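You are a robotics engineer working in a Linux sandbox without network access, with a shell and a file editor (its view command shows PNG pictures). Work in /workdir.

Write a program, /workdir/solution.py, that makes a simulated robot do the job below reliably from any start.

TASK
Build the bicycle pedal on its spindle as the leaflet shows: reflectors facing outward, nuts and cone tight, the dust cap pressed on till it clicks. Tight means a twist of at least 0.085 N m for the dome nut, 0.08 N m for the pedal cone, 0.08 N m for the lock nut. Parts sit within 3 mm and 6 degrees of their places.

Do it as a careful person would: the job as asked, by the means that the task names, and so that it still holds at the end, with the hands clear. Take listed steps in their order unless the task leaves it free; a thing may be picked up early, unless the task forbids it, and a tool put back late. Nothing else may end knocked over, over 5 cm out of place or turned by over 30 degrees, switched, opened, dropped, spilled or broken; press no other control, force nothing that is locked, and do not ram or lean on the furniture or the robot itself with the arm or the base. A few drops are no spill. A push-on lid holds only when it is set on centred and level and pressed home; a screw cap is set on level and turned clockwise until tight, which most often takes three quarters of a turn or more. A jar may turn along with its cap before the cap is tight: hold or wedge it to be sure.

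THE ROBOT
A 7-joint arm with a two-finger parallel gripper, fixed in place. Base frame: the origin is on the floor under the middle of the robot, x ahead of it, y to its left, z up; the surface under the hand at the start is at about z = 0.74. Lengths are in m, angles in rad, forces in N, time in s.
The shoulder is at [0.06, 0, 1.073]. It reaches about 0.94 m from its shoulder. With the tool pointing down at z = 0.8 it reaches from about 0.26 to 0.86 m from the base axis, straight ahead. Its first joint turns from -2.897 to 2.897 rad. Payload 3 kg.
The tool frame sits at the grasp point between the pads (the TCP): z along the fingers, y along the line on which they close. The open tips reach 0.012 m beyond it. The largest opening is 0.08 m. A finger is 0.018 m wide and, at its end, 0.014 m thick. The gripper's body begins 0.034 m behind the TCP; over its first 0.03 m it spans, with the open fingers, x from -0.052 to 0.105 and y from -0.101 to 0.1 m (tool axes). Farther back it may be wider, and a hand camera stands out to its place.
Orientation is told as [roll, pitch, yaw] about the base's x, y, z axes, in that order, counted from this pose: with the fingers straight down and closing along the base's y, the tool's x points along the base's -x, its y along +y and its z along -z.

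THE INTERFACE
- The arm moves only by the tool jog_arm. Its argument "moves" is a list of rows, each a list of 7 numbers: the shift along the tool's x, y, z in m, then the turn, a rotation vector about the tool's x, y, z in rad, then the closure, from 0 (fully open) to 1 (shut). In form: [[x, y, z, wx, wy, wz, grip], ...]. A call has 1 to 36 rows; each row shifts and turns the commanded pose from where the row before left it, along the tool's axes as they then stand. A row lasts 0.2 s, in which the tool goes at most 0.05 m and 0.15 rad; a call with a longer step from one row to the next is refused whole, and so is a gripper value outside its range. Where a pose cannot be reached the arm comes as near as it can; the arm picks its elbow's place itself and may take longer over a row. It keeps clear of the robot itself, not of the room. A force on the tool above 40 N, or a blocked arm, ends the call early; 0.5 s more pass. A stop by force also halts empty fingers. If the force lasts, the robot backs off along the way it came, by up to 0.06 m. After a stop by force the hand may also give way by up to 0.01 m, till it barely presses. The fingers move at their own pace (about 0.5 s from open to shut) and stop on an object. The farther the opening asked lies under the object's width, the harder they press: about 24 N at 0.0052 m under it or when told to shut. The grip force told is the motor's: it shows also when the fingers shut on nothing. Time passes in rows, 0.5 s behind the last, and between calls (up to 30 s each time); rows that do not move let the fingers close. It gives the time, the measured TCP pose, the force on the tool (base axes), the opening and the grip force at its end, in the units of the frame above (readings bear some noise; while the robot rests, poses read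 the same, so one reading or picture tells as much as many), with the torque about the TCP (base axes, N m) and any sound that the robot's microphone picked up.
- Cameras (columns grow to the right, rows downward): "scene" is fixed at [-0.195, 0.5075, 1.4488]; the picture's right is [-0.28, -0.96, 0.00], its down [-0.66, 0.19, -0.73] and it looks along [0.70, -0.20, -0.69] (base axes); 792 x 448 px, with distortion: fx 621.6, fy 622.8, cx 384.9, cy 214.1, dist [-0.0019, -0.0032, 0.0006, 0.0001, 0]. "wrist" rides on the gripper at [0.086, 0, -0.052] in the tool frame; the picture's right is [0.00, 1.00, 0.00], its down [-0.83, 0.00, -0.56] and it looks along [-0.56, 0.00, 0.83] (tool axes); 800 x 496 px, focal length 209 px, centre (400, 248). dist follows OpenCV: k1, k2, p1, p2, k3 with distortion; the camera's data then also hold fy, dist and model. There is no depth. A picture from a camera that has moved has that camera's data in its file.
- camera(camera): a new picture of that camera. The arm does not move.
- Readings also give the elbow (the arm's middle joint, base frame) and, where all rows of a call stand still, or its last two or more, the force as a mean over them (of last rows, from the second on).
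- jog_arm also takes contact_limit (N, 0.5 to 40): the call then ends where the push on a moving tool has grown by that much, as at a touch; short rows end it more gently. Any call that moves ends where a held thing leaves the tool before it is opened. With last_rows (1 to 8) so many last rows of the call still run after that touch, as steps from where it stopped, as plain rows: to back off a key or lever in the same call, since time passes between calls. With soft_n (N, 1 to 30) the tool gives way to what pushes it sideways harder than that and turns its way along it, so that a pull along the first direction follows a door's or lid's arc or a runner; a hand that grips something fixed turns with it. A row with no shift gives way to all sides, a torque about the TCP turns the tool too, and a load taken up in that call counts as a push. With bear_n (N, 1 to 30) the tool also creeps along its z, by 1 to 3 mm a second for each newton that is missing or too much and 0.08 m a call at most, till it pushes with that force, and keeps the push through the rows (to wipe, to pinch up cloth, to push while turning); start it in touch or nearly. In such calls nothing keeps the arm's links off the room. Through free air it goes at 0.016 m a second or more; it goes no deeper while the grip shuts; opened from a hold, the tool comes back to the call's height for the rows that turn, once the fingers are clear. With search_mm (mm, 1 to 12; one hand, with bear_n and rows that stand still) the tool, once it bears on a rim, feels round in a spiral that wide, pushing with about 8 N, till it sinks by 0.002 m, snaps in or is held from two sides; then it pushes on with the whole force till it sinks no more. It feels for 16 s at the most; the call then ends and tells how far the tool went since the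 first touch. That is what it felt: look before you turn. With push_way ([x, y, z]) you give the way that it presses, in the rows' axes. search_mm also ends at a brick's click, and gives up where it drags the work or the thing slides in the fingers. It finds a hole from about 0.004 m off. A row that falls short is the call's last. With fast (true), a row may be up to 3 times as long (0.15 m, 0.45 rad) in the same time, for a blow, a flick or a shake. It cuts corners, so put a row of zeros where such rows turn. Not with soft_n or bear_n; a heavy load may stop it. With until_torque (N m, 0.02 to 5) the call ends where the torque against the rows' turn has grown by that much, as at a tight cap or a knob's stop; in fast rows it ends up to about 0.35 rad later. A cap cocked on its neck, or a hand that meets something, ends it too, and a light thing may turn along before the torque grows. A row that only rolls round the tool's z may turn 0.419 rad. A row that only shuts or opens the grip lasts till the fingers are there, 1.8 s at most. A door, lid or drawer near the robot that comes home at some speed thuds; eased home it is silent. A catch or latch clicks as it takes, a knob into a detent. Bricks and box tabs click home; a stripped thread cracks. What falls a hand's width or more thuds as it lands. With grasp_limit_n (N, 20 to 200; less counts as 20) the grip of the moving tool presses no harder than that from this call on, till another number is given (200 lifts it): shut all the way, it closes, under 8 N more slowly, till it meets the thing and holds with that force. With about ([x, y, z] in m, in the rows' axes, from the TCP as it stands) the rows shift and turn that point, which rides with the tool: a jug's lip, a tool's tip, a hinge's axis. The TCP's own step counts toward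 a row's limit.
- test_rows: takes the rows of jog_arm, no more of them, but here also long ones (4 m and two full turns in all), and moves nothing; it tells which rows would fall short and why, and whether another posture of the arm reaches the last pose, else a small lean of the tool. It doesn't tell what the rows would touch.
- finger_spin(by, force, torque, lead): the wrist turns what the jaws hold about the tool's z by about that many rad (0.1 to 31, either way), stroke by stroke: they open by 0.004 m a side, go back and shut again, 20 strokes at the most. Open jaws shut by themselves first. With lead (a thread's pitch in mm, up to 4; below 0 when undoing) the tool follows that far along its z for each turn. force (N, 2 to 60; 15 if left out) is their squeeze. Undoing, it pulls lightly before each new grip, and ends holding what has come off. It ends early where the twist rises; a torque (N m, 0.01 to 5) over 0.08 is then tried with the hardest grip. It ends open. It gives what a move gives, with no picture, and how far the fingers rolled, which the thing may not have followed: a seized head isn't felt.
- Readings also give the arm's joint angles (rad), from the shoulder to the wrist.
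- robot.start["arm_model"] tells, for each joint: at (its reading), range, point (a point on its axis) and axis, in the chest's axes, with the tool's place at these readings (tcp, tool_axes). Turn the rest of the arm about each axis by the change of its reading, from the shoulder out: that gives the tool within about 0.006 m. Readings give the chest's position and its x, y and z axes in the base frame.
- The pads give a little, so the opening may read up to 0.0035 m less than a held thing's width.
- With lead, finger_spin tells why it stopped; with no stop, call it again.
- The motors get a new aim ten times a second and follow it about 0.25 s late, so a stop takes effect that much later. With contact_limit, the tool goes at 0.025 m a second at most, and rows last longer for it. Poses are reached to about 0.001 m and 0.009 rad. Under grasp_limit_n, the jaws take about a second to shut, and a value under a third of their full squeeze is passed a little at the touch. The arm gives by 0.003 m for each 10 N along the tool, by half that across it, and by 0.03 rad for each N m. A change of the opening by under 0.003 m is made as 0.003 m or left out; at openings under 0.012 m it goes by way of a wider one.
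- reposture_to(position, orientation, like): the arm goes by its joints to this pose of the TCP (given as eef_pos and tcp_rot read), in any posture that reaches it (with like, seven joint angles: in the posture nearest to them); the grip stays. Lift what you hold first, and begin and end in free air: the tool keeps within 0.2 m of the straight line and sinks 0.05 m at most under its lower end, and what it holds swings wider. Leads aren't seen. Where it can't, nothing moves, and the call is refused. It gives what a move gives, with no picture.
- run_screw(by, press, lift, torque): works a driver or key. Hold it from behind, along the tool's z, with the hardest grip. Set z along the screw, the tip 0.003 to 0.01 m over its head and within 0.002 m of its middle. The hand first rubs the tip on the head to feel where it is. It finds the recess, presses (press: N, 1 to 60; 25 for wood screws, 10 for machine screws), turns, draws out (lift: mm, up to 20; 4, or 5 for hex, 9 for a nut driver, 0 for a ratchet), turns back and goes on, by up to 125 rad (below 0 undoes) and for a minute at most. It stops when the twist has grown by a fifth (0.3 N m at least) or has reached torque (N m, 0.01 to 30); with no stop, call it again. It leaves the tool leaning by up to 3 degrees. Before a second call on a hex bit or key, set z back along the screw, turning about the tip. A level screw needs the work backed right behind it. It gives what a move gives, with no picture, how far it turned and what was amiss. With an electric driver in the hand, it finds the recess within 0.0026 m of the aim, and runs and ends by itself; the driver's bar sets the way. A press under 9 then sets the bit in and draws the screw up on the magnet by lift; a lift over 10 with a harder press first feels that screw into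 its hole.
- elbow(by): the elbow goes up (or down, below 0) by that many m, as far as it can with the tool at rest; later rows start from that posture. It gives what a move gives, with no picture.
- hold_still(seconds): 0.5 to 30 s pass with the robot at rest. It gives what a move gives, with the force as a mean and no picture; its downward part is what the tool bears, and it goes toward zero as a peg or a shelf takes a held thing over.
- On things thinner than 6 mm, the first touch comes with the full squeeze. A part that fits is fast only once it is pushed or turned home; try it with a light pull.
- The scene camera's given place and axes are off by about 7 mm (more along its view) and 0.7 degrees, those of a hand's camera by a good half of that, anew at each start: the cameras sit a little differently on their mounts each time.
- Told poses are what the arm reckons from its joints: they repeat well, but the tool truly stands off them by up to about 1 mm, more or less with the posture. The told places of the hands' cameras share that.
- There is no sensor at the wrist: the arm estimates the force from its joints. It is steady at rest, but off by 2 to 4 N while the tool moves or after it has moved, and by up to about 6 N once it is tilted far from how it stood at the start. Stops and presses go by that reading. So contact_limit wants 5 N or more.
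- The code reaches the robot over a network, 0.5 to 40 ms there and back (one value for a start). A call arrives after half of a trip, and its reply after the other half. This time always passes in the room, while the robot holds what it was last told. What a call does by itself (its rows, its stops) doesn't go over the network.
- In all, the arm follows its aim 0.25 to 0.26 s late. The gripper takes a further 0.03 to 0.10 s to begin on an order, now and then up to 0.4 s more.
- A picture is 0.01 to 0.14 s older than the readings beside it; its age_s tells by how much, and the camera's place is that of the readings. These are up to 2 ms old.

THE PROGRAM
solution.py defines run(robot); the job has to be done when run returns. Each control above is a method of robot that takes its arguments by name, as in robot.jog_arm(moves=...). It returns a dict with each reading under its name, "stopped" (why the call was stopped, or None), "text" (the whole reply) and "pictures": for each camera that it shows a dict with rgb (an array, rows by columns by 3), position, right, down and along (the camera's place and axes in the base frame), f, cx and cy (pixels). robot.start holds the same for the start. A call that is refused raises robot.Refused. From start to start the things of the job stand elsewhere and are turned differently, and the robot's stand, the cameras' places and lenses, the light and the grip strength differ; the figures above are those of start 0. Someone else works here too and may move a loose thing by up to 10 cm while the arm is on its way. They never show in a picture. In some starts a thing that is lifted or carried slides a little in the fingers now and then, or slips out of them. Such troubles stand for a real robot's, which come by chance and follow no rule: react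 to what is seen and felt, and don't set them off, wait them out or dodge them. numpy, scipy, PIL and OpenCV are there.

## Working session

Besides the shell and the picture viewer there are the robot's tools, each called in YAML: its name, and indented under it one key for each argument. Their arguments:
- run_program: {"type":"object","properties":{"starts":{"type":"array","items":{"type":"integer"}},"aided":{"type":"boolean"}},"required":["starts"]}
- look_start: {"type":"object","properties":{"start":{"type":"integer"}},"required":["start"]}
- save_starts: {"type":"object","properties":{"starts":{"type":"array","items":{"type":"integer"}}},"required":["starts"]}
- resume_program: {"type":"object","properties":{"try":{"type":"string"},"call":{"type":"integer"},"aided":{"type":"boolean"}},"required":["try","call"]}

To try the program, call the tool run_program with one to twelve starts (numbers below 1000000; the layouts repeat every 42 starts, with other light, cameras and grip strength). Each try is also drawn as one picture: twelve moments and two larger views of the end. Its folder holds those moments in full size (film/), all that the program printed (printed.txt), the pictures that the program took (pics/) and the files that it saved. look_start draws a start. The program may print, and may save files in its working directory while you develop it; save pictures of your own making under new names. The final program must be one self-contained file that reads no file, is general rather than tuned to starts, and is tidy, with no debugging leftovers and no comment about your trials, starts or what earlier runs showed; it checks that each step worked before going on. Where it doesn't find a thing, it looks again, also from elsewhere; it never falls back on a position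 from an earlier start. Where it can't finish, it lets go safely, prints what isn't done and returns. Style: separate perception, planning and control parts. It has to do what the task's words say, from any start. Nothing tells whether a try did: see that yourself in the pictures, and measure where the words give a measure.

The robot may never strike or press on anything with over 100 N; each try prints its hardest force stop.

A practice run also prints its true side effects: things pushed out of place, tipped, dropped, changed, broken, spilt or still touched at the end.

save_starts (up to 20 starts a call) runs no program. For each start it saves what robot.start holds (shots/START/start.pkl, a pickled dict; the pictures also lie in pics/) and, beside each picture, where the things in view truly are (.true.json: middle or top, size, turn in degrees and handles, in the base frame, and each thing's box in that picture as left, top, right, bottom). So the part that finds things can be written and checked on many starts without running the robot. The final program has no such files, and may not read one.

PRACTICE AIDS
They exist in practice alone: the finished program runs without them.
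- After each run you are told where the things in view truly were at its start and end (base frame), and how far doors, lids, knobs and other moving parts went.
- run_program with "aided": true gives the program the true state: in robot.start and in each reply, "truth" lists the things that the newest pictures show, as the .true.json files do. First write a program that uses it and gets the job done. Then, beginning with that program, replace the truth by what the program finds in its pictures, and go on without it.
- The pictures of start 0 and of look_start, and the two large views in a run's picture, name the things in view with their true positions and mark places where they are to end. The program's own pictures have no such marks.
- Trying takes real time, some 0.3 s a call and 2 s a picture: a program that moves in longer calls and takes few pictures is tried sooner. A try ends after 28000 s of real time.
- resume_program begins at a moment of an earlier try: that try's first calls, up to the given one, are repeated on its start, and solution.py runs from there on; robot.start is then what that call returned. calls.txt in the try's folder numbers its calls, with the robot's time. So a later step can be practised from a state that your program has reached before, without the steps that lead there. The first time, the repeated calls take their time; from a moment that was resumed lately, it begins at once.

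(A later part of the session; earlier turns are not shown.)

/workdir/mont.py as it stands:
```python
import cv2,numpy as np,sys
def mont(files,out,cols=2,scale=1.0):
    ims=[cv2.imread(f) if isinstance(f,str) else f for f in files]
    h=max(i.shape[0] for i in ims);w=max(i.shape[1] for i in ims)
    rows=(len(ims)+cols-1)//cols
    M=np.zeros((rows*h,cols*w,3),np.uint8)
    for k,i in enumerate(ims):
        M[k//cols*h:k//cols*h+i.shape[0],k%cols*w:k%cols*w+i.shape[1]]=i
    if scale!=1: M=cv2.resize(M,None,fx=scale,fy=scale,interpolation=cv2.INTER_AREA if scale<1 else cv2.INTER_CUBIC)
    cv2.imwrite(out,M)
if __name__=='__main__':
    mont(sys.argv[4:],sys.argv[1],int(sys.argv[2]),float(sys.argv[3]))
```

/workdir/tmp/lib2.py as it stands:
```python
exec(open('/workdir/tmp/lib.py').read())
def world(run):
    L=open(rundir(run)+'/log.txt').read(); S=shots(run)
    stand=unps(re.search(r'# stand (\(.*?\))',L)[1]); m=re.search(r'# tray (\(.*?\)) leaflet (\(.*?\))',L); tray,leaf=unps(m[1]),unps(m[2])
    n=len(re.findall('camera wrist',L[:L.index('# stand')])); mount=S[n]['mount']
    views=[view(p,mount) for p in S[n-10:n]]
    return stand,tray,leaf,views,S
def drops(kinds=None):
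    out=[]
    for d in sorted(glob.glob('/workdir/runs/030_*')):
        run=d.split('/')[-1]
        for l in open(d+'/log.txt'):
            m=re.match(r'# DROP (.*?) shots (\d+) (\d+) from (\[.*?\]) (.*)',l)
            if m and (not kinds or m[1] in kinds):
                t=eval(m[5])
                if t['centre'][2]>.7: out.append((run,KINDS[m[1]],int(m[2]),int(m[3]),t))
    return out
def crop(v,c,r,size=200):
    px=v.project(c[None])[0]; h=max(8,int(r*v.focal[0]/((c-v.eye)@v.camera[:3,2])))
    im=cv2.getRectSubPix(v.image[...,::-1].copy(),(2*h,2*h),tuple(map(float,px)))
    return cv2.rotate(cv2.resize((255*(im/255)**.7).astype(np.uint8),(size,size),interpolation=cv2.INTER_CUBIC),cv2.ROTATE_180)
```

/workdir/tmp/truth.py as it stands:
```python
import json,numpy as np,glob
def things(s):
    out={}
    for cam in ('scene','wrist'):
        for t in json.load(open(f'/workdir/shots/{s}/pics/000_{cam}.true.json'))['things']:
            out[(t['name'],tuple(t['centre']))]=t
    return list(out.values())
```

```bash
cd /workdir && sed -n 85,232p runs/054_start1101/log.txt | grep -v "camera wrist\|test_rows" | cut -c1-230; cat tmp/lib3.py | head -80
```

```text
#  confirm frame (-41.24 723.74 739.97 yaw 36.2 tilt 0.0 -0.0) moved 0.6 0.73
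58 r203 jog_arm {'moves': 2} t113 [-43.  723.3 845.7] [0.001, 0.003, -2.769] F[0.5, -0.7, 1.2] M[0.23, 0.06, 0.13] g38.2/0 q0.41
#  confirm frame (-41.33 723.78 739.96 yaw 36.2 tilt 0.0 -0.0) moved 0.1 0.71
60 r207 jog_arm {'moves': 9, 'contact_limit': 9} t116 [-42.2 723.9 819.8] [0.001, 0.003, -2.769] F[0.5, 0.0, 1.1] M[0.02, 0.03, 0.03] g38.2/0 q0.40
61 r208 jog_arm {'moves': 1} t117 [-42.1 723.9 819.6] [0.001, 0.003, -2.769] F[0.8, -0.2, 1.0] M[0.04, 0.03, 0.08] g23.0/35 q0.40
#   at rest: off [-0.3  0.1] change [-0.28 -0.05  0.  ] [-0.1  0.3  0. ] 0.70
#  took frame gap 23.0 lean -0 twist 103 hold (0.58 -0.21 -79.69 yaw -165.0 tilt -0.5 0.2)
63 r211 jog_arm {'moves': 3} t119 [-41.8 723.6 844.2] [0.001, 0.003, -2.769] F[0.7, -0.7, -1.4] M[0.14, 0.15, 0.09] g23.0/35 q0.42
64 r214 jog_arm {'moves': 18} t120 [  5.4 704.3 860.4] [-0.003, 0.0, -3.0] F[0.5, -0.3, 0.2] M[-0.1, 0.18, 0.15] g0.0/26 q0.40 {'stopped in row 4': 'the held thing left the tool; the commanded pose is now the measured one'}
# SETBACK the part has left the fingers [  6. 704. 860.]
65 r214 jog_arm {'moves': 1} t121 [  5.3 704.4 860.6] [-0.003, 0.0, -3.0] F[0.4, 0.7, 0.1] M[-0.17, 0.04, 0.22] g10.0/0 q0.40
66 r215 jog_arm {'moves': 10} t123 [  5.3 704.3 909.3] [-0.003, 0.0, -3.0] F[1.2, -1.0, 0.1] M[0.07, 0.12, -0.08] g10.0/0 q0.43
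67 r217 jog_arm {'moves': 10} t126 [238.6 602.2 911.3] [-0.002, -0.002, -2.88] F[1.8, -0.8, 0.3] M[0.02, 0.35, 0.1] g10.0/0 q0.42
69 r219 jog_arm {'moves': 18} t130 [256.5 621.1 911.8] [0.0, -0.004, 1.309] F[0.2, -0.3, 1.0] M[-0.09, 0.02, 0.1] g10.0/0 q0.07
71 r222 jog_arm {'moves': 15} t133 [267.5 603.1 911.5] [-0.003, 0.002, -0.262] F[0.1, -0.8, 0.4] M[0.08, 0.06, -0.05] g10.0/0 q-0.20
74 r225 jog_arm {'moves': 18} t138 [  5.1 705.2 869.7] [-0.002, -0.002, 1.646] F[0.0, 0.0, 0.4] M[-0.21, -0.08, 0.16] g10.0/0 q0.19
77 r227 jog_arm {'moves': 15} t141 [  5.5 705.1 869.4] [-0.002, 0.002, -3.037] F[0.1, -0.3, 1.6] M[0.2, 0.09, 0.03] g10.0/0 q0.49
78 r228 elbow {'by': 0.2} t142 [  5.5 705.3 869.7] [-0.002, 0.002, -3.037] F[0.0, 1.0, 0.0] M[-0.1, 0.1, 0.17] g10.0/0 q0.31 {'out of reach, approached as far as the arm can': 'row 1'}
#   elbow -69 -> -44 [0.4 0.1 0.1]
81 r230 jog_arm {'moves': 15} t146 [  5.4 705.1 870.1] [0.0, 0.004, -1.496] F[0.2, -0.4, 0.7] M[0.07, 0.0, 0.01] g10.0/0 q0.58
82 r231 elbow {'by': 0.2} t147 [  5.  704.7 870.1] [0.0, 0.004, -1.498] F[0.3, -1.3, 0.8] M[0.04, 0.08, 0.13] g10.0/0 q0.20 {'out of reach, approached as far as the arm can': 'row 1'}
#   elbow -82 -> -27 [-0.  -0.2  0.3]
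#  neighbour dome nut moved 0.4 0.76
#   flat 0.40 free 0.45
#   lead frame 2 0 [-75. 795. 754.] tilt 92 0.68 0.40 True
#   flat 0.52 free 0.62
#   lead frame 1 0 [-72. 792. 754.] tilt 92 0.68 0.52 True
#   lead frame 0 0 [-92. 811. 780.] tilt 0 0.42 0.27 True
#   lead frame 0 0 [-101.  816.  780.] tilt 0 0.41 0.27 True
#   lead frame 3 0 [-80. 649. 780.] tilt 180 0.41 0.13 True
#   flat 0.21 free 0.22
#   lead frame 0 0.12 [-109.  772.  754.] tilt 92 0.75 0.21 True
#   flat 0.52 free 0.62
#   lead frame 2 0.12 [-72. 792. 754.] tilt 92 0.73 0.52 True
#   flat 0.40 free 0.44
#   lead frame 2 0.12 [-74. 796. 754.] tilt 92 0.73 0.40 True
#   flat 0.52 free 0.62
#   lead frame 1 0.12 [-72. 792. 754.] tilt 92 0.71 0.52 True
#   lead frame 3 0.12 [  6. 801. 804.] tilt 107 0.54 0.29 False
#  SIGHTING frame [  6. 705. 740.] (-41.59 765.45 756.01 yaw -131.6 tilt -42.6 38.2) 1.20
85 r275 jog_arm {'moves': 26} t171 [-69.1 773.2 869. ] [0.004, -0.149, 1.733] F[1.3, 0.5, 0.4] M[0.23, 0.15, 0.04] g10.0/0 q-0.32
88 r278 jog_arm {'moves': 16} t174 [-68.8 772.9 867.8] [-0.148, 0.009, -2.951] F[1.6, 0.1, 0.6] M[0.07, 0.23, 0.05] g10.0/0 q-0.06
91 r281 jog_arm {'moves': 16} t178 [-69.3 773.1 868.3] [0.002, 0.156, -1.407] F[0.7, -0.5, 1.0] M[0.1, 0.2, 0.11] g10.0/0 q0.22
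#  tray (367.66 509.10 739.99 yaw -59.4 tilt 0.0 -0.0) ball race False 0.00
#  tray (367.66 509.10 739.99 yaw -59.4 tilt 0.0 -0.0) reflector False 0.00
#  tray (367.66 509.10 739.99 yaw -59.4 tilt 0.0 -0.0) reflector False 0.00
#  tray (367.66 509.10 739.99 yaw -59.4 tilt 0.0 -0.0) end plate False 0.00
#   flat 0.44 free 0.44
#   lead frame 2 0 [-75. 796. 754.] tilt 92 0.72 0.44 True
#   flat 0.54 free 0.61
#   lead frame 1 0 [-72. 793. 754.] tilt 92 0.70 0.54 True
#   lead frame 0 0 [-81. 801. 780.] tilt 0 0.29 0.29 True
#   lead frame 3 0 [-157.  725.  780.] tilt 180 0.28 0.16 True
#   lead frame 3 0 [-151.  761.  780.] tilt 180 0.22 0.12 True
#   lead frame 0 0.12 [-99. 765. 773.] tilt 78 0.78 0.26 False
#   flat 0.44 free 0.44
#   lead frame 2 0.12 [-75. 796. 754.] tilt 92 0.75 0.44 True
#   flat 0.54 free 0.61
#   lead frame 1 0.12 [-72. 793. 754.] tilt 92 0.73 0.54 True
#   lead frame 0 0.12 [-66. 827. 721.] tilt 107 0.57 0.42 False
#   lead frame 3 0.12 [-145.  772.  796.] tilt 116 0.51 0.17 False
#  SIGHTING frame [-72. 792. 740.] (-42.07 765.84 756.01 yaw -132.0 tilt -42.4 38.4) 1.24
#  accept frame (-42.07 765.84 756.01 yaw -132.0 tilt -42.4 38.4) 1.24
95 r324 jog_arm {'moves': 2} t197 [-69.3 773.1 868.2] [0.002, 0.156, -1.407] F[0.6, -0.5, 1.0] M[0.08, 0.18, 0.11] g10.0/0 q0.22
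96 r325 jog_arm {'moves': 1} t198 [-69.3 773.1 868.2] [0.002, 0.156, -1.407] F[0.6, -0.5, 1.0] M[0.09, 0.19, 0.09] g75.2/0 q0.22
97 r329 jog_arm {'moves': 29} t205 [-93.4 811.6 849.4] [-0.002, -0.26, 2.409] F[0.1, 0.5, 1.0] M[-0.21, 0.07, 0.1] g75.2/0 q-0.04
#   flat 0.57 free 0.65
#  confirm frame (-42.14 765.85 756.01 yaw -132.0 tilt -42.4 38.5) moved 0.1 0.57
99 r331 jog_arm {'moves': 3} t207 [-93.4 811.9 781.9] [-0.002, -0.26, 2.409] F[0.7, -0.7, 0.9] M[0.03, 0.13, -0.05] g75.2/0 q-0.02
#   flat 0.50 free 0.70
#  confirm frame (-42.60 766.40 754.94 yaw -132.1 tilt -42.5 38.4) moved 1.3 0.70
101 r337 jog_arm {'moves': 9, 'contact_limit': 9} t210 [-93.5 812.7 769.1] [-0.003, -0.283, 2.41] F[0.8, 0.1, 1.8] M[-0.02, 0.07, 0.05] g75.2/0 q-0.00 {'stops so far': '1, the hardest at 40 N', 'stopped in row 6': 'the force on th
102 r342 jog_arm {'moves': 6, 'contact_limit': 9} t211 [-93.8 813.3 768.9] [-0.012, -0.284, 2.411] F[1.0, -0.2, 2.7] M[-0.05, 0.0, -0.1] g75.2/0 q-0.01 {'stops so far': '1, the hardest at 40 N', 'stopped in row 4': "touch"}
# SETBACK the hand does not come down to the part [-93. 813. 769.]
103 r345 jog_arm {'moves': 25} t216 [-92.8 811.9 910.2] [-0.003, -0.286, 2.407] F[0.2, 1.2, -0.4] M[-0.15, -0.02, 0.05] g75.2/0 q0.01 {'stops so far': '1, the hardest at 40 N'}
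104 r348 jog_arm {'moves': 17} t220 [264.2 617.4 908.2] [0.005, 0.002, 0.786] F[-0.7, -0.1, -0.4] M[-0.02, 0.01, 0.01] g75.2/0 q-0.50 {'stops so far': '1, the hardest at 40 N'}
105 r349 jog_arm {'moves': 2} t221 [263.1 617.2 912.6] [0.005, 0.002, 0.786] F[0.2, 0.9, -0.3] M[-0.14, 0.04, -0.01] g75.2/0 q-0.51 {'stops so far': '1, the hardest at 40 N'}
106 r350 elbow {'by': 0.2} t222 [262.9 617.  911.4] [0.005, 0.002, 0.786] F[0.8, 0.3, -0.1] M[-0.01, 0.1, 0.01] g75.2/0 q-0.35 {'out of reach, approached as far as the arm can': 'row 1', 'stops so far': '1, the hardest at 40 N'}
#   elbow 63 -> 42 [-0.3 -0.4 -0.7]
108 r353 jog_arm {'moves': 18} t226 [237.8 610.5 912. ] [-0.005, 0.002, 2.876] F[1.5, -0.4, 0.4] M[0.04, 0.14, 0.15] g75.2/0 q0.02 {'stops so far': '1, the hardest at 40 N'}
110 r355 jog_arm {'moves': 15} t230 [249. 592. 912.] [0.0, 0.003, -1.832] F[0.4, 0.3, 1.0] M[-0.07, 0.12, 0.05] g75.2/0 q0.26 {'stops so far': '1, the hardest at 40 N'}
114 r360 jog_arm {'moves': 2} t232 [249.  592.1 912. ] [0.0, 0.003, -1.834] F[0.3, 0.3, 0.9] M[-0.08, 0.12, 0.05] g75.2/0 q0.26 {'stops so far': '1, the hardest at 40 N'}
115 r361 jog_arm {'moves': 1} t233 [249.  592.1 912. ] [0.0, 0.003, -1.834] F[0.4, 0.3, 1.0] M[-0.05, 0.11, 0.04] g75.2/0 q0.26 {'stops so far': '1, the hardest at 40 N'}
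116 r363 jog_arm {'moves': 21} t238 [-72.7 792.3 849.6] [-0.002, -0.302, 2.409] F[1.4, 0.3, 1.3] M[-0.09, 0.2, 0.17] g75.2/0 q0.06 {'stops so far': '1, the hardest at 40 N'}
#   flat 0.53 free 0.62
#  confirm frame (-41.80 765.87 756.01 yaw -132.0 tilt -42.4 38.5) moved 1.4 0.53
118 r366 jog_arm {'moves': 3} t239 [-72.4 792.5 782.8] [0.002, -0.264, 2.407] F[0.1, 1.0, 0.4] M[0.0, 0.01, -0.02] g75.2/0 q0.06 {'stops so far': '1, the hardest at 40 N'}
#   flat 0.50 free 0.64
#  confirm frame (-42.69 766.56 754.74 yaw -132.1 tilt -42.5 38.5) moved 1.7 0.64
120 r372 jog_arm {'moves': 9, 'contact_limit': 9} t242 [-71.7 794.2 769.2] [-0.007, -0.297, 2.41] F[0.6, -0.5, 2.1] M[-0.02, 0.1, 0.02] g75.2/0 q0.08 {'stops so far': '1, the hardest at 40 N', 'stopped in row 7': "touch"}
121 r376 jog_arm {'moves': 5, 'contact_limit': 9} t244 [-72.6 794.  769. ] [-0.012, -0.313, 2.407] F[1.3, 0.0, 2.5] M[-0.08, 0.11, 0.08] g75.2/0 q0.09 {'stops so far': '1, the hardest at 40 N', 'stopped in row 3': "touch"}
# SETBACK the hand does not come down to the part [-72. 794. 769.]
122 r380 jog_arm {'moves': 25} t249 [-72.3 793.7 909.1] [-0.01, -0.313, 2.407] F[0.6, 0.7, 1.0] M[-0.18, 0.01, 0.04] g75.2/0 q0.10 {'stops so far': '1, the hardest at 40 N'}
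123 r382 jog_arm {'moves': 17} t253 [263.7 618.4 912.5] [-0.005, 0.003, 0.782] F[0.2, 0.0, 0.7] M[-0.12, 0.04, 0.05] g75.2/0 q-0.43 {'stops so far': '1, the hardest at 40 N'}
125 r385 jog_arm {'moves': 18} t257 [238.9 611.5 912.1] [0.009, 0.0, 2.88] F[0.8, 0.0, 0.1] M[0.08, 0.15, 0.02] g75.2/0 q-0.07 {'stops so far': '1, the hardest at 40 N'}
127 r388 jog_arm {'moves': 15} t261 [249.4 592.3 911.7] [0.0, -0.005, -1.831] F[1.2, 0.0, 0.1] M[-0.01, 0.24, -0.01] g75.2/0 q0.20 {'stops so far': '1, the hardest at 40 N'}
131 r393 jog_arm {'moves': 2} t263 [249.4 592.4 911.7] [0.002, -0.005, -1.833] F[1.2, -0.1, 0.2] M[-0.03, 0.24, -0.01] g75.2/0 q0.20 {'stops so far': '1, the hardest at 40 N'}
132 r393 jog_arm {'moves': 1} t264 [249.3 592.4 911.7] [0.0, -0.005, -1.833] F[1.1, -0.1, 0.2] M[-0.02, 0.23, -0.01] g75.2/0 q0.20 {'stops so far': '1, the hardest at 40 N'}
133 r396 jog_arm {'moves': 21} t269 [-94.5 811.6 849.6] [0.009, -0.262, 2.405] F[0.6, 0.5, 1.9] M[-0.11, 0.13, -0.03] g75.2/0 q0.02 {'stops so far': '1, the hardest at 40 N'}
#   flat 0.57 free 0.63
#  confirm frame (-42.27 766.14 756.01 yaw -132.0 tilt -42.4 38.5) moved 1.4 0.57
135 r399 jog_arm {'moves': 3} t271 [-94.1 811.2 780.9] [0.007, -0.224, 2.407] F[0.2, 0.2, 0.3] M[-0.06, 0.06, 0.07] g75.2/0 q0.02 {'stops so far': '1, the hardest at 40 N'}
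#   flat 0.50 free 0.61
#  confirm frame (-42.16 766.23 756.01 yaw -132.1 tilt -42.3 38.5) moved 0.1 0.50
137 r409 jog_arm {'moves': 9, 'contact_limit': 9} t274 [-94.8 812.5 769.2] [0.009, -0.22, 2.404] F[1.8, -0.9, 2.5] M[-0.11, 0.14, -0.02] g75.0/0 q0.02 {'stops so far': '1, the hardest at 40 N', 'stopped in row 7': "touch"}
138 r417 jog_arm {'moves': 6, 'contact_limit': 9} t275 [-94.1 812.6 769.4] [0.01, -0.223, 2.4] F[-0.4, -0.5, 2.4] M[-0.13, -0.18, -0.04] g75.0/0 q0.02 {'stops so far': '1, the hardest at 40 N', 'stopped in row 3': "touch"}
# SETBACK the hand does not come down to the part [-93. 812. 769.]
139 r422 jog_arm {'moves': 25} t280 [-94.2 811.6 909.7] [0.014, -0.223, 2.4] F[0.1, 0.4, 0.6] M[-0.02, 0.04, 0.04] g75.2/0 q0.04 {'stops so far': '1, the hardest at 40 N'}
140 r425 jog_arm {'moves': 17} t284 [263.  617.4 911.8] [-0.007, 0.007, 0.786] F[0.7, 0.4, 0.5] M[-0.09, 0.21, -0.05] g75.2/0 q-0.45 {'stops so far': '1, the hardest at 40 N'}
142 r427 jog_arm {'moves': 18} t288 [238.1 611.8 912.5] [0.01, 0.0, 2.882] F[0.2, -0.7, 0.0] M[0.19, -0.07, -0.08] g75.2/0 q-0.09 {'stops so far': '1, the hardest at 40 N'}
144 r430 jog_arm {'moves': 15} t292 [248.2 592.5 912.3] [0.004, -0.01, -1.836] F[1.2, 0.8, -0.1] M[-0.16, 0.26, 0.07] g75.2/0 q0.18 {'stops so far': '1, the hardest at 40 N'}
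exec(open('/workdir/tmp/lib2.py').read())
def log(run): return open(rundir(run)+'/log.txt').read()
def shop_of(run):
    stand,tray,leaf,views,S=world(run); L=log(run)
    shop=Workshop(None); shop.stand,shop.tray,shop.leaflet=stand,tray,leaf
    shop.evidence=Evidence(views); shop.table=table_top(shop.evidence,stand[:3,3])
    shop.parts=[Part(k,tray@p,p,stowed=True) for k,p in TRAY_PLACES]+[Part(KINDS[m[1]],unps(m[2])) for m in re.finditer(r'# found (.*?) (\(.*?\))',L)][:8]
    shop.background=Evidence(views,shop.obstacles()[3:])
    return shop,S
def events(run,pat):
    """(last shots, match) for each log line matching"""
    cur=[]
    for l in log(run).split('\n'):
        m=re.search(r'camera wrist shot (\d+)',l)
        if m: cur.append(int(m[1]))
        m=re.search(pat,l)
        if m: yield cur[-3:],m
def arr(t): return np.array(list(map(float,t.split())))
def topmap(things,centre,r=200,sc=1.5,extra=()):
    im=np.full((int(2*r*sc),)*2+(3,),255,np.uint8)
    def px(p): return ((np.c_[-(p[:,1]-centre[1]),-(p[:,0]-centre[0])]+r)*sc).astype(np.int32)
    for lst,col in ((things,(90,90,90)),(extra,(0,0,255))):
        for sh,P in lst:
            for c in sh.corners: cv2.polylines(im,[cv2.convexHull(px(carry(P,c)))],True,col,1)
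    cv2.rectangle(im,(0,0),im.shape[:2],(0,0,0),1); return im
```

```bash
cd /workdir && sed -n 66,127p src/d_planning.py; sed -n 200,462p src/d_planning.py
```

```text
def gap_between(shape, pose, other, other_pose):
    apart = norm(carry(pose, shape.middle) - carry(other_pose, other.middle)) - shape.radius - other.radius
    if apart > 25:
        return apart
    relative = inv(other_pose) @ pose
    return min(other.distance(carry(relative, shape.skeleton)).min(),
               shape.distance(carry(inv(relative), other.skeleton)).min())


def clearances(tool, gap, obstacles, load=()):
    """How far the hand's body and the arm stay from the table, and the hand, arm and load from each obstacle.

    The very fingertips are left out, as they have to come near whatever a part rests on.
    """
    bodies = [(hand_shape(round(gap), TIP - 3), tool), (CAMERA_HOUSING, tool), (WRIST_HANDLE, tool)]
    bodies += [(shape, tool @ hold) for shape, hold in load]
    centres, radii = arm_balls(tool)
    found = [min(carry(tool, HAND_BODY)[:, 2].min(), (centres[:, 2] - radii).min()) - TABLE_Z]
    for shape, pose in obstacles:
        links = (shape.distance(carry(inv(pose), centres)) - radii).min()
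        found.append(min(links, *(gap_between(*body, shape, pose) for body in bodies)))
    return np.array(found)


def crowding(distances, wanted=15.0):
    """A cost that grows as obstacles come nearer than wanted, and steeply once they touch."""
    return np.sum((1 - distances / wanted).clip(min=0) ** 2) + 10 * np.sum((2.5 - distances).clip(min=0))


def ranked(options, extra_cost, limit):
    """(cost, option) pairs under a limit, the cheapest first, once extra_cost, which is slow to find, is added."""
    heap = [(cost, index, False, option) for index, (cost, option) in enumerate(options)]
    heapify(heap)
    while heap and heap[0][0] < limit:
        cost, index, complete, option = heappop(heap)
        if complete:
            yield cost, option
        else:
            heappush(heap, (cost + extra_cost(option), index, True, option))


def twist_cost(tool):
    return 0.3 * ((twist_of(tool) - TWIST_MIDDLE) / TWIST_SPAN) ** 4


def lean_cost(lean):
    return abs(lean) + 2 * lean ** 2


def between(start, goal, share):
    swivel = swivel_between(start, goal)
    spin = rotvec(inv(start) @ turn(z=-swivel) @ goal)
    return nudged(start, share * np.r_[(goal - start)[:3, 3], 0, 0, swivel]) @ turn(*(share * spin))


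def path_length(start, goal, stride, sweep):
    """Into how many steps of at most stride and sweep the way between two poses divides."""
    swivel = swivel_between(start, goal)
    spin = norm(rotvec(inv(start) @ turn(z=-swivel) @ goal))
    return max(1, int(np.ceil(max(norm((goal - start)[:3, 3]) / stride, (abs(swivel) + spin) / sweep) - 1e-6)))

        if reachable(tool, 15) and norm(tool[:2, 3]) > 350 and clearances(tool, gap, obstacles).min() > 22:
            yield tool


@dataclass
class Grasp:
    tool: np.ndarray
    width: float
    spare: float = SPARE_GAP

    @property
    def gap(self):
        return min(self.width + self.spare, OPEN)


def fingertips(tool, gap):
    return carry(tool, [[x, side * (gap / 2 + y), TIP] for side in SIDES for x in (-9, 0, 9) for y in (-3, 5, 14)])


class Room:
    """What there is round the hand: the table, evidence of where it is bare, obstacles, and grasps that failed."""

    def __init__(self, table, evidence, obstacles, failed=()):
        self.table, self.evidence, self.obstacles, self.failed = table, evidence, obstacles, failed
        self.overhanging = [thing for thing in obstacles if lowest(*thing) > TABLE_Z + 37]

    def ground(self, points):
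        return on_ground(points, self.obstacles)

    def cost(self, grasp):
        """Of bringing the hand straight down to a grasp."""
        tool, tips = grasp.tool, fingertips(grasp.tool, grasp.gap)
        below = self.ground(tips)
        if clearances(tool, grasp.gap, ())[0] < 0 or any(tips[:, 2] < below[:, 2] - 1):
            return np.inf
        low = tips[:, 2].min() < TABLE_Z + 15
        unknown = low * np.mean((1 - self.evidence.ever("table", below[None])[0]) * (below[:, 2] == TABLE_Z))
        sight = carry(tool, [*PAD[[9, 95, 99]], CAMERA_MOUNT[:3, 3]])
        hidden = sum(shape.hides(*np.split(carry(inv(pose), sight), [3]), 3).mean() for shape, pose in self.obstacles)
        tried = sum(norm((tool - other)[:3, 3]) < 8 and norm(rotvec(inv(other) @ tool)) < 0.4 for other in self.failed)
        above = min(clearances(shift(z=rise) @ tool, grasp.gap, self.overhanging).min() for rise in (15, 40))
        return (crowding(clearances(tool, grasp.gap, self.obstacles)) + 10 * max(0, 2.5 - above)
                + 4 * unknown + 2 * hidden + 6 * tried)

    def free_spots(self, near):
        """Bare places away from the table's edge and from things, at three distances from the robot; with costs."""
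        points = grid(on_table(SHOULDER), 850, 10)
        bare = 10 * cv2.distanceTransform((self.evidence.ever("table", points) > 0.5).astype(np.uint8), cv2.DIST_L2, 3)
        crowded = np.max([(130 if highest(shape, pose) > TABLE_Z + 30 else 85)
                          - shape.distance(carry(inv(pose), points + [0, 0, 5])) for shape, pose in self.obstacles], 0)
        cost = (3 * (60 - bare).clip(min=0) + 1.3 * crowded.clip(min=0)
                + (150 + self.table.distance(points)).clip(min=0) + 0.1 * norm(points - near, axis=-1))
        spots = []
        for radius in (480, 590, 690):
            ring = abs(norm(points[..., :2], axis=-1) - radius) < 45
            spots.append((cost[ring].min() / 50, points[ring][cost[ring].argmin()]))
        return [(cost - min(cost for cost, _ in spots), spot) for cost, spot in spots]


def fitting_options(part, pose, floor=TABLE_Z):
    """Grasps of a part that stands in this pose, in holds that suit its fitting; each with its cost."""
    kind = part.kind
    height = max(kind.grip_height, floor + TIP + 0.8 - pose[2, 3])
    for heading in kind.headings if tilt_of(pose) < 0.1 else ():
        straight = pose @ tool_pose((0, 0, height), heading)
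        for slant in np.arange(0, kind.slant + 1e-6, 0.017):
            tool = tipped_outward(straight, slant)
            if reachable(tool):
                cost = twist_cost(tool) + 5 * slant + 20 * abs(tool[2, 1]) + part.use_cost(inv(straight) @ pose)
                yield cost, Grasp(tool, kind.width)
                break


def fitting_grasps(part, room):
    """Those that there is room for, the best first."""
    floor = min(room.ground(part.pose[None, :3, 3])[0, 2], part.pose[2, 3] + 1)
    return (grasp for _, grasp in ranked(fitting_options(part, part.pose, floor), room.cost, 10))


def erecting_grasps(kind, pose):
    """Grasps near a part's top with the jaws level and across its bore, so that leaning the hand rights it."""
    height = kind.shape.skeleton[:, 2].max()
    level = max(height / 2, height - 11)
    point = carry(pose, [0, 0, level if tilt_of(pose) < 2.4 else height - level])
    floor = max(TABLE_Z, lowest(kind.shape, pose) - 10)
    for heading, width in kind.grips:
        across = pose[:3, :3] @ [-np.sin(heading), np.cos(heading), 0]
        for lean in np.radians(np.arange(-55, 51, 5)) if abs(across[2]) < 0.13 else ():
            tool_at_zero = tool_pose((0, 0, 0), np.arctan2(-across[0], across[1]), lean)
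            pad = carry(tool_at_zero, PAD)
            z = max(point[2] - pad[:, 2].mean(), floor + 0.8 - pad[:, 2].min())
            touching = pad[abs(pad[:, 2] + z - point[2]) < 3].mean(0)
            for aside in (0, -4, 4):
                tool = shift(*(point - touching + aside * np.cross(across, [0, 0, 1]))[:2], z) @ tool_at_zero
                yield 0.05 * abs(width - kind.width) + abs(aside) / 4 + lean_cost(lean), Grasp(tool, width)


def grasps_near(aims, kind, pose, room):
    """Those grasps near the aims that would hold a part, each with its cost."""
    shape = kind.shape
    for tool in aims:
        width, aside, cost = pinch(shape, inv(tool) @ pose)
        in_hollow = kind is CAP_KIND and abs(tool[:3, 1] @ pose[:3, 2]) > 0.5      # it would stay on the finger
        for spare in (SPARE_GAP, 6) if 0 < width < 66 and not in_hollow else ():
            tips = fingertips(tool @ shift(y=aside), width + spare)
            raised = shift(z=max(0, (room.ground(tips) - tips)[:, 2].max() + 0.8)) @ tool
            hold = inv(raised) @ pose
            width, aside, cost = pinch(shape, hold)
            grasp = Grasp(raised @ shift(y=aside), width, spare)
            if cost < 9 and gap_between(hand_shape(round(grasp.gap)), grasp.tool, shape, pose) > 1.5:
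                astray = [pinch(shape, shift(x, 0, z) @ hold) for x, z in ((-4, 1), (4, 1), (0, 3))]
                marginal = sum(abs(other - width) > min(4, width / 2) or risk > 9 for other, _, risk in astray)
                slant = lean_cost(lean_of(tool[2, :3])) + 3 * abs(tool[2, 1])
                overhang = norm((carry(pose, shape.middle) - tool[:3, 3])[:2]) / 30
                yield 2 + cost + 3 * marginal + slant + overhang + 1.5 * (spare < SPARE_GAP), grasp


def rescuing_grasps(kind, pose, room):
    """Grasps with level jaws, at the middle of a part or near its ends, however it rests."""
    shape, axis = kind.shape, max(pose[:2, :3].T, key=norm)
    extent = np.ptp(shape.skeleton, axis=0)
    reach = 0.35 * extent * (np.arange(3) == extent.argmax())
    points = carry(pose, [shape.middle + side * reach for side in ((0, *SIDES) if shape.radius > 18 else (0,))])
    aims = (tool_pose(point, np.arctan2(axis[1], axis[0]) + heading, lean) @ shift(z=-3)
            for point, heading, lean in product(points, ALL_ROUND, (0, 0.3, -0.3, 0.6)))
    return grasps_near(aims, kind, pose, room)


def searched_grasps(kind, pose, room, count=6000):
    """Grasps that are found by trying aims all over a part, and then ever closer round the best of them."""
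    note(' LAST RESORT', kind.name)  #D
    random, axes = np.random.default_rng(0), [axis for axis in pose[:3, :3].T if abs(axis[2]) < 0.6]
    aims, best = [], []
    for point, axis in zip(random.choice(carry(pose, kind.shape.skeleton), count), random.choice(axes, count)):
        heading = np.arctan2(-axis[0], axis[1]) + random.choice(ALL_ROUND[::12 if kind.shape.radius > 18 else 1])
        tool = tool_pose(point, heading, random.uniform(-0.85, 0.85)) @ turn(*random.normal(0, 0.12, 3))
        aims.append(tool @ shift(*random.uniform([-8, 0, -9], [8, 0, 0])))
    for spread in (1, 0.7, 0.5, 0.3):
        options = [*grasps_near(filter(reachable, aims), kind, pose, room), *best]
        best = sorted(options, key=lambda option: option[0] + room.cost(option[1]))[:15]
        aims = [grasp.tool @ shift(*random.normal(0, 4 * spread, 3)) @ turn(*random.normal(0, 0.1 * spread, 3))
                for _, grasp in best for _ in range(40)]
    return best


def landing_stances(kind, pose, hold):
    """(cost, lean, height) of the hand to leave a part upright, an overturned one on its side, or any as it was."""
    level, options = lean_of(hold[:3, 2]), [(10, lean_of((pose @ inv(hold))[2, :3]))]
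    if abs(hold[1, 2]) < max(0.14, kind.steadiness / 2):
        on_its_head = tilt_of(pose) > 2.4
        level -= np.sign(level or 1) * pi / 2 * on_its_head
        for short in np.unique(np.array([0, 0.5, 1]) * min(kind.steadiness, 0.3 if on_its_head else abs(level))):
            options.append((2 * short / kind.steadiness, level - np.sign(level) * short))
    for cost, lean in options:
        tool = tool_pose((0, 0, 0), 0, lean)
        foot, tips = lowest(kind.shape, tool @ hold), carry(tool, PAD)[:, 2].min() - 0.5
        if abs(lean) < MOST_LEAN and carry(tool, HAND_BODY)[:, 2].min() > min(foot, tips) + 2:
            yield cost + lean_cost(lean) + max(foot - tips, 0), lean, -min(foot, tips)


def least_landing_cost(kind, pose, grasp):
    return min(landing_stances(kind, pose, inv(grasp.tool) @ pose), default=(np.inf,))[0]


def prospect(part, pose, room):
    """The extra cost of going on with a part from this pose."""
    kind = part.kind
    if tilt_of(pose) < 0.6:
        standing = upright(*on_table(pose[:3, 3]), yaw_of(pose))
        return min((cost for cost, _ in fitting_options(part, standing)), default=np.inf) if kind.period > pi else 0
    options = [(cost + least_landing_cost(kind, pose, grasp), grasp) for cost, grasp in erecting_grasps(kind, pose)]
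    ways = ranked(options, lambda grasp: room.cost(grasp) if reachable(grasp.tool, 20) else np.inf, 8)
    return max(0, next(ways, (10,))[0] - 5)


def landings(part, hold, width, spots, room):
    """(cost, tool pose) pairs that leave a held part at one of the spots, the best first."""
    options, stances = [], landing_stances(part.kind, part.pose, hold)
    for (cost, lean, height), (spot_cost, spot), twist in product(stances, spots, np.arange(12) * pi / 6):
        tool = tool_pose(spot + [0, 0, height], bearing_of(spot) + twist, lean)
        if reachable(tool, 15):
            inward = max(0, -np.cos(twist) * np.sin(lean))
            options.append((cost + spot_cost + twist_cost(tool) + inward, tool))
    return ranked(options, lambda tool: room.cost(Grasp(tool, width)) + prospect(part, tool @ hold, room), 30)


def moving_grasps(part, spots, room, other_grasps=rescuing_grasps):
    """Grasps to bring a part that is too far away, hemmed in or not upright to one of the spots, the best first."""
    def further_cost(grasp):
        ways = landings(part, inv(grasp.tool) @ pose, grasp.width, spots, room)
        return next(ways, (np.inf,))[0] - least_landing_cost(kind, pose, grasp)

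    kind, pose = part.kind, part.pose
    options = [(cost + twist_cost(grasp.tool) + least_landing_cost(kind, pose, grasp), grasp)
               for cost, grasp in chain(erecting_grasps(kind, pose), other_grasps(kind, pose, room))
               if reachable(grasp.tool)]
    free = ranked(options, lambda grasp: room.cost(grasp) + 0.2 * (reach_left(grasp.tool) < 10), 40)
    for batch in iter(lambda: list(islice(free, 8)), []):
        yield from (grasp for _, grasp in ranked(batch, further_cost, 45))


def raking_strokes(part, hold, room):
    """Poses between which the foot of a tread in this hold pushes a part to where the hand can take it."""
    def further_cost(stroke):
        way = (stroke[1] - stroke[0])[:3, 3]
        cost = max(crowding(clearances(shift(*share * way) @ stroke[0], 24, room.obstacles, [(TREAD, hold)]), 10)
                   for share in np.linspace(0, 1, 6))
        pushed = replace(part, pose=shift(*0.9 * way) @ part.pose)
        free = cost < 3 and all(gap_between(shape, pushed.pose, *thing) > 25 for thing in room.obstacles)
        return cost if free and any(moving_grasps(pushed, spots, room)) else np.inf

    shape, options = part.kind.shape, []
    place = on_table(carry(part.pose, shape.middle))
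    spots = room.free_spots(place)
    for swerve, lean, face in product(np.arange(-4, 5) * 0.4, np.arange(0.1, 0.7, 0.08), QUARTERS):
        heading = bearing_of(place) + pi + swerve
        way = carry(turn(z=heading), [1, 0, 0])
        tool = tipped_outward(tool_pose(place, heading + face), lean)
        tool = shift(*(place - (tool @ hold)[:3, 3])[:2], TABLE_Z + 2 - lowest(TREAD, tool @ hold)) @ tool
        while gap_between(TREAD, tool @ hold, shape, part.pose) < 5:
            tool = shift(*-3 * way) @ tool
        stroke = tool, shift(*100 * way) @ tool
        if all(map(reachable, stroke)) and lowest(shape, part.pose) < TABLE_Z + 2:
            options.append((abs(swerve) + lean + twist_cost(tool), stroke))
    return (stroke for _, stroke in ranked(options, further_cost, 8))


def dragging_strokes(part, room):
    """Poses by which a fingertip of the open hand comes to a part, bears on its top, and draws it into the open."""
    def gap(way):
        return min(gap_between(shape, shift(*way) @ part.pose, *thing) for thing in room.obstacles)

    def passing_cost(*ends):
        return max(crowding(clearances(between(*ends, share), OPEN, room.obstacles)) for share in (0.2, 0.5, 1))

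    shape, starts = part.kind.shape, []
    points = carry(part.pose, shape.skeleton)
    top = points[points[:, 2] > points[:, 2].max() - 1]
    middle, fall = top.mean(0), [0, 0, points[:, 2].min() - TABLE_Z]
    ways = [np.r_[step, 0] for size in (45, 80, 120) for step in polygon(size, 24)]
    ways = [(norm(way) / 60 + max(0, 18 - gap(way - fall)) / 3, shift(*way)) for way in ways
            if room.table.distance(middle + way) < -50
            and all(gap(share * way + [0, 0, 2]) > min(gap([0, 0, 2]), 1) - 1 for share in np.linspace(0, 1, 13))]
    spots = [middle, *(0.25 * middle + 0.75 * top[(top[:, :2] @ way).argmax()] for way in polygon(1, 8))]
    for index, heading, lean, side in product(range(len(spots)), ALL_ROUND, (0, 0.2, -0.2, 0.45, -0.45, -0.7), SIDES):
        tool = tool_pose(spots[index], heading, lean) @ shift(-9 * np.sign(lean), side * (OPEN / 2 + 5), -TIP)
        tried = any(norm(tool - other) < 3 for other in room.failed)
        if reachable(tool, 10):
            starts.append((bool(index) + lean_cost(lean) + twist_cost(tool) + 3 * tried, tool))
    for _, start in ranked(starts, lambda tool: room.cost(Grasp(tool, OPEN)), 25):
        above = shift(z=5) @ start @ shift(z=-40)
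        ends = [(cost, way @ start) for cost, way in ways if reachable(way @ start) and passing_cost(start, above) < 25]
        for _, end in islice(ranked(ends, lambda end: passing_cost(start, end), 25), 1):
            yield above, start, end


def hops(kind):
    """Offsets from its seat at which a part is tried, one after the other."""
    yield np.eye(4)
    for size in (0.7, 1.4, 2.1):
        if kind in (FRAME_KIND, PLATE_KIND):
            yield from (turn(z=side * size * 0.035) for side in SIDES)
        yield from (shift(x, y) for x, y in polygon(size, 4 if size < 1 else 6))
```

```bash
cd /workdir && cat tmp/lib2.py | head -60; cat tmp/lib.py 2>/dev/null | head -50; grep -n "shot" runs/054_start1101/log.txt | sed -n 20,40p
```

```text
exec(open('/workdir/tmp/lib.py').read())
def world(run):
    L=open(rundir(run)+'/log.txt').read(); S=shots(run)
    stand=unps(re.search(r'# stand (\(.*?\))',L)[1]); m=re.search(r'# tray (\(.*?\)) leaflet (\(.*?\))',L); tray,leaf=unps(m[1]),unps(m[2])
    n=len(re.findall('camera wrist',L[:L.index('# stand')])); mount=S[n]['mount']
    views=[view(p,mount) for p in S[n-10:n]]
    return stand,tray,leaf,views,S
def drops(kinds=None):
    out=[]
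    for d in sorted(glob.glob('/workdir/runs/030_*')):
        run=d.split('/')[-1]
        for l in open(d+'/log.txt'):
            m=re.match(r'# DROP (.*?) shots (\d+) (\d+) from (\[.*?\]) (.*)',l)
            if m and (not kinds or m[1] in kinds):
                t=eval(m[5])
                if t['centre'][2]>.7: out.append((run,KINDS[m[1]],int(m[2]),int(m[3]),t))
    return out
def crop(v,c,r,size=200):
    px=v.project(c[None])[0]; h=max(8,int(r*v.focal[0]/((c-v.eye)@v.camera[:3,2])))
    im=cv2.getRectSubPix(v.image[...,::-1].copy(),(2*h,2*h),tuple(map(float,px)))
    return cv2.rotate(cv2.resize((255*(im/255)**.7).astype(np.uint8),(size,size),interpolation=cv2.INTER_CUBIC),cv2.ROTATE_180)
import sys,pickle,glob
sys.path.insert(0,'/workdir'); sys.path.insert(0,'/workdir/tmp')
NOTES=[]
def note(*a): NOTES.append(' '.join(map(str,a)))
def tag(t): pass
for f in sorted(glob.glob('/workdir/src/*.py')): exec(open(f).read())
from mont import mont
from truth import things
D=np.radians
def start(s): return pickle.load(open(f'/workdir/shots/{s}/start.pkl','rb'))
def tool_of(r): return make_pose(Rotation.from_euler("xyz", r["tcp_rot"]).as_matrix() @ POINTING_DOWN[:3, :3], 1000*np.array(r['eef_pos']))
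def ps(T): return '(%.2f %.2f %.2f yaw %.1f tilt %.1f %.1f)'%(*T[:3,3],np.degrees(yaw_of(T)),np.degrees(T[0,2]),np.degrees(T[1,2]))
MOUNT8=CAMERA_MOUNT@shift(.71,-.55,4.26)@turn(0,-.00113,-.0017)
def rundir(run): return sorted(glob.glob('/workdir/runs/'+run+'*'),key=len)[0]
class Shot(dict):
    def __missing__(s,k):
        if k!='rgb': raise KeyError(k)
        return cv2.imread(s['file'])[...,::-1].copy()
def shots(run):
    d=rundir(run); S=[Shot(p) for p in pickle.load(open(d+'/shots.pkl','rb'))]
    F=sorted(glob.glob(d+'/pics/*_wrist.png'),key=lambda f:int(f.split('/')[-1].split('_')[0]))
    for p,f in zip(S,F[len(F)-len(S):]): p['file']=f
    return S
def view(p,mount=None): return View(p,p.get('mount',MOUNT8) if mount is None else mount,1000*p['read']['finger_gap'])
def overlay(v,items,sc=3,pad=25,box=None,label='',rot=True,occl=()):
    im=cv2.resize((255*(v.image[...,::-1]/255)**.75).astype(np.uint8),None,fx=sc,fy=sc,interpolation=cv2.INTER_CUBIC); allp=[]
    for sh,P in items:
        _,px,_=v.model_edges(sh,P,occl); allp.append(px)
        for q in (px+.5)*sc: cv2.circle(im,(int(q[0]),int(q[1])),1,(0,0,255),-1)
    allp=np.concatenate(allp)
    if box is None:
        if len(allp)==0: return np.zeros((20,20,3),np.uint8)
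        box=np.r_[allp.min(0)-pad,allp.max(0)+pad].clip(0).astype(int)
    x0,y0,x1,y1=np.array(box)*sc; im=im[y0:y1,x0:x1]
    im=cv2.rotate(im,cv2.ROTATE_180) if rot else im.copy(); cv2.putText(im,label,(4,16),0,.55,(0,255,255),2); return im
import re
KINDS={k.name:k for k in (*LOOSE_KINDS,RACE_KIND,PLATE_KIND,REFLECTOR_KIND)}
def unps(t):
    x,y,z,yaw,a,b=map(float,re.findall(r'-?\d+\.\d+',t)[:6]); a,b=D(a),D(b); n=np.array([a,b,np.sqrt(max(0,1-a*a-b*b))])
    X=np.array([np.cos(D(yaw)),np.sin(D(yaw)),0]); X[2]=-(X@n)/max(n[2],1e-3); X/=norm(X)
    return make_pose(np.c_[X,np.cross(n,X),n],(x,y,z))
def picks(run):
    """(kind, pose on table, index of gripped shot, index of flight shot, confirm shots)"""
    out=[]; cur=None; conf=[]
    for l in open(rundir(run)+'/log.txt'):
        m=re.search(r'camera wrist shot (\d+)',l)
        if m: shot=int(m[1])
        m=re.match(r'#  confirm (.*?) (\(.*\))',l)
        if m: kind,pose=KINDS[m[1]],unps(m[2]); conf=conf[-1:]+[shot]
        if 'at rest' in l: cur=[kind,pose,shot,None,conf]; out.append(cur)
91:62 camera wrist shot 19
100:68 camera wrist shot 20
102:70 camera wrist shot 21
104:72 camera wrist shot 22
107:75 camera wrist shot 23
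112:79 camera wrist shot 24
117:83 camera wrist shot 25
138:86 camera wrist shot 26
141:89 camera wrist shot 27
144:92 camera wrist shot 28
170:98 camera wrist shot 29
174:100 camera wrist shot 30
185:107 camera wrist shot 31
187:109 camera wrist shot 32
189:111 camera wrist shot 33
195:117 camera wrist shot 34
199:119 camera wrist shot 35
207:124 camera wrist shot 36
209:126 camera wrist shot 37
211:128 camera wrist shot 38
217:134 camera wrist shot 39
```

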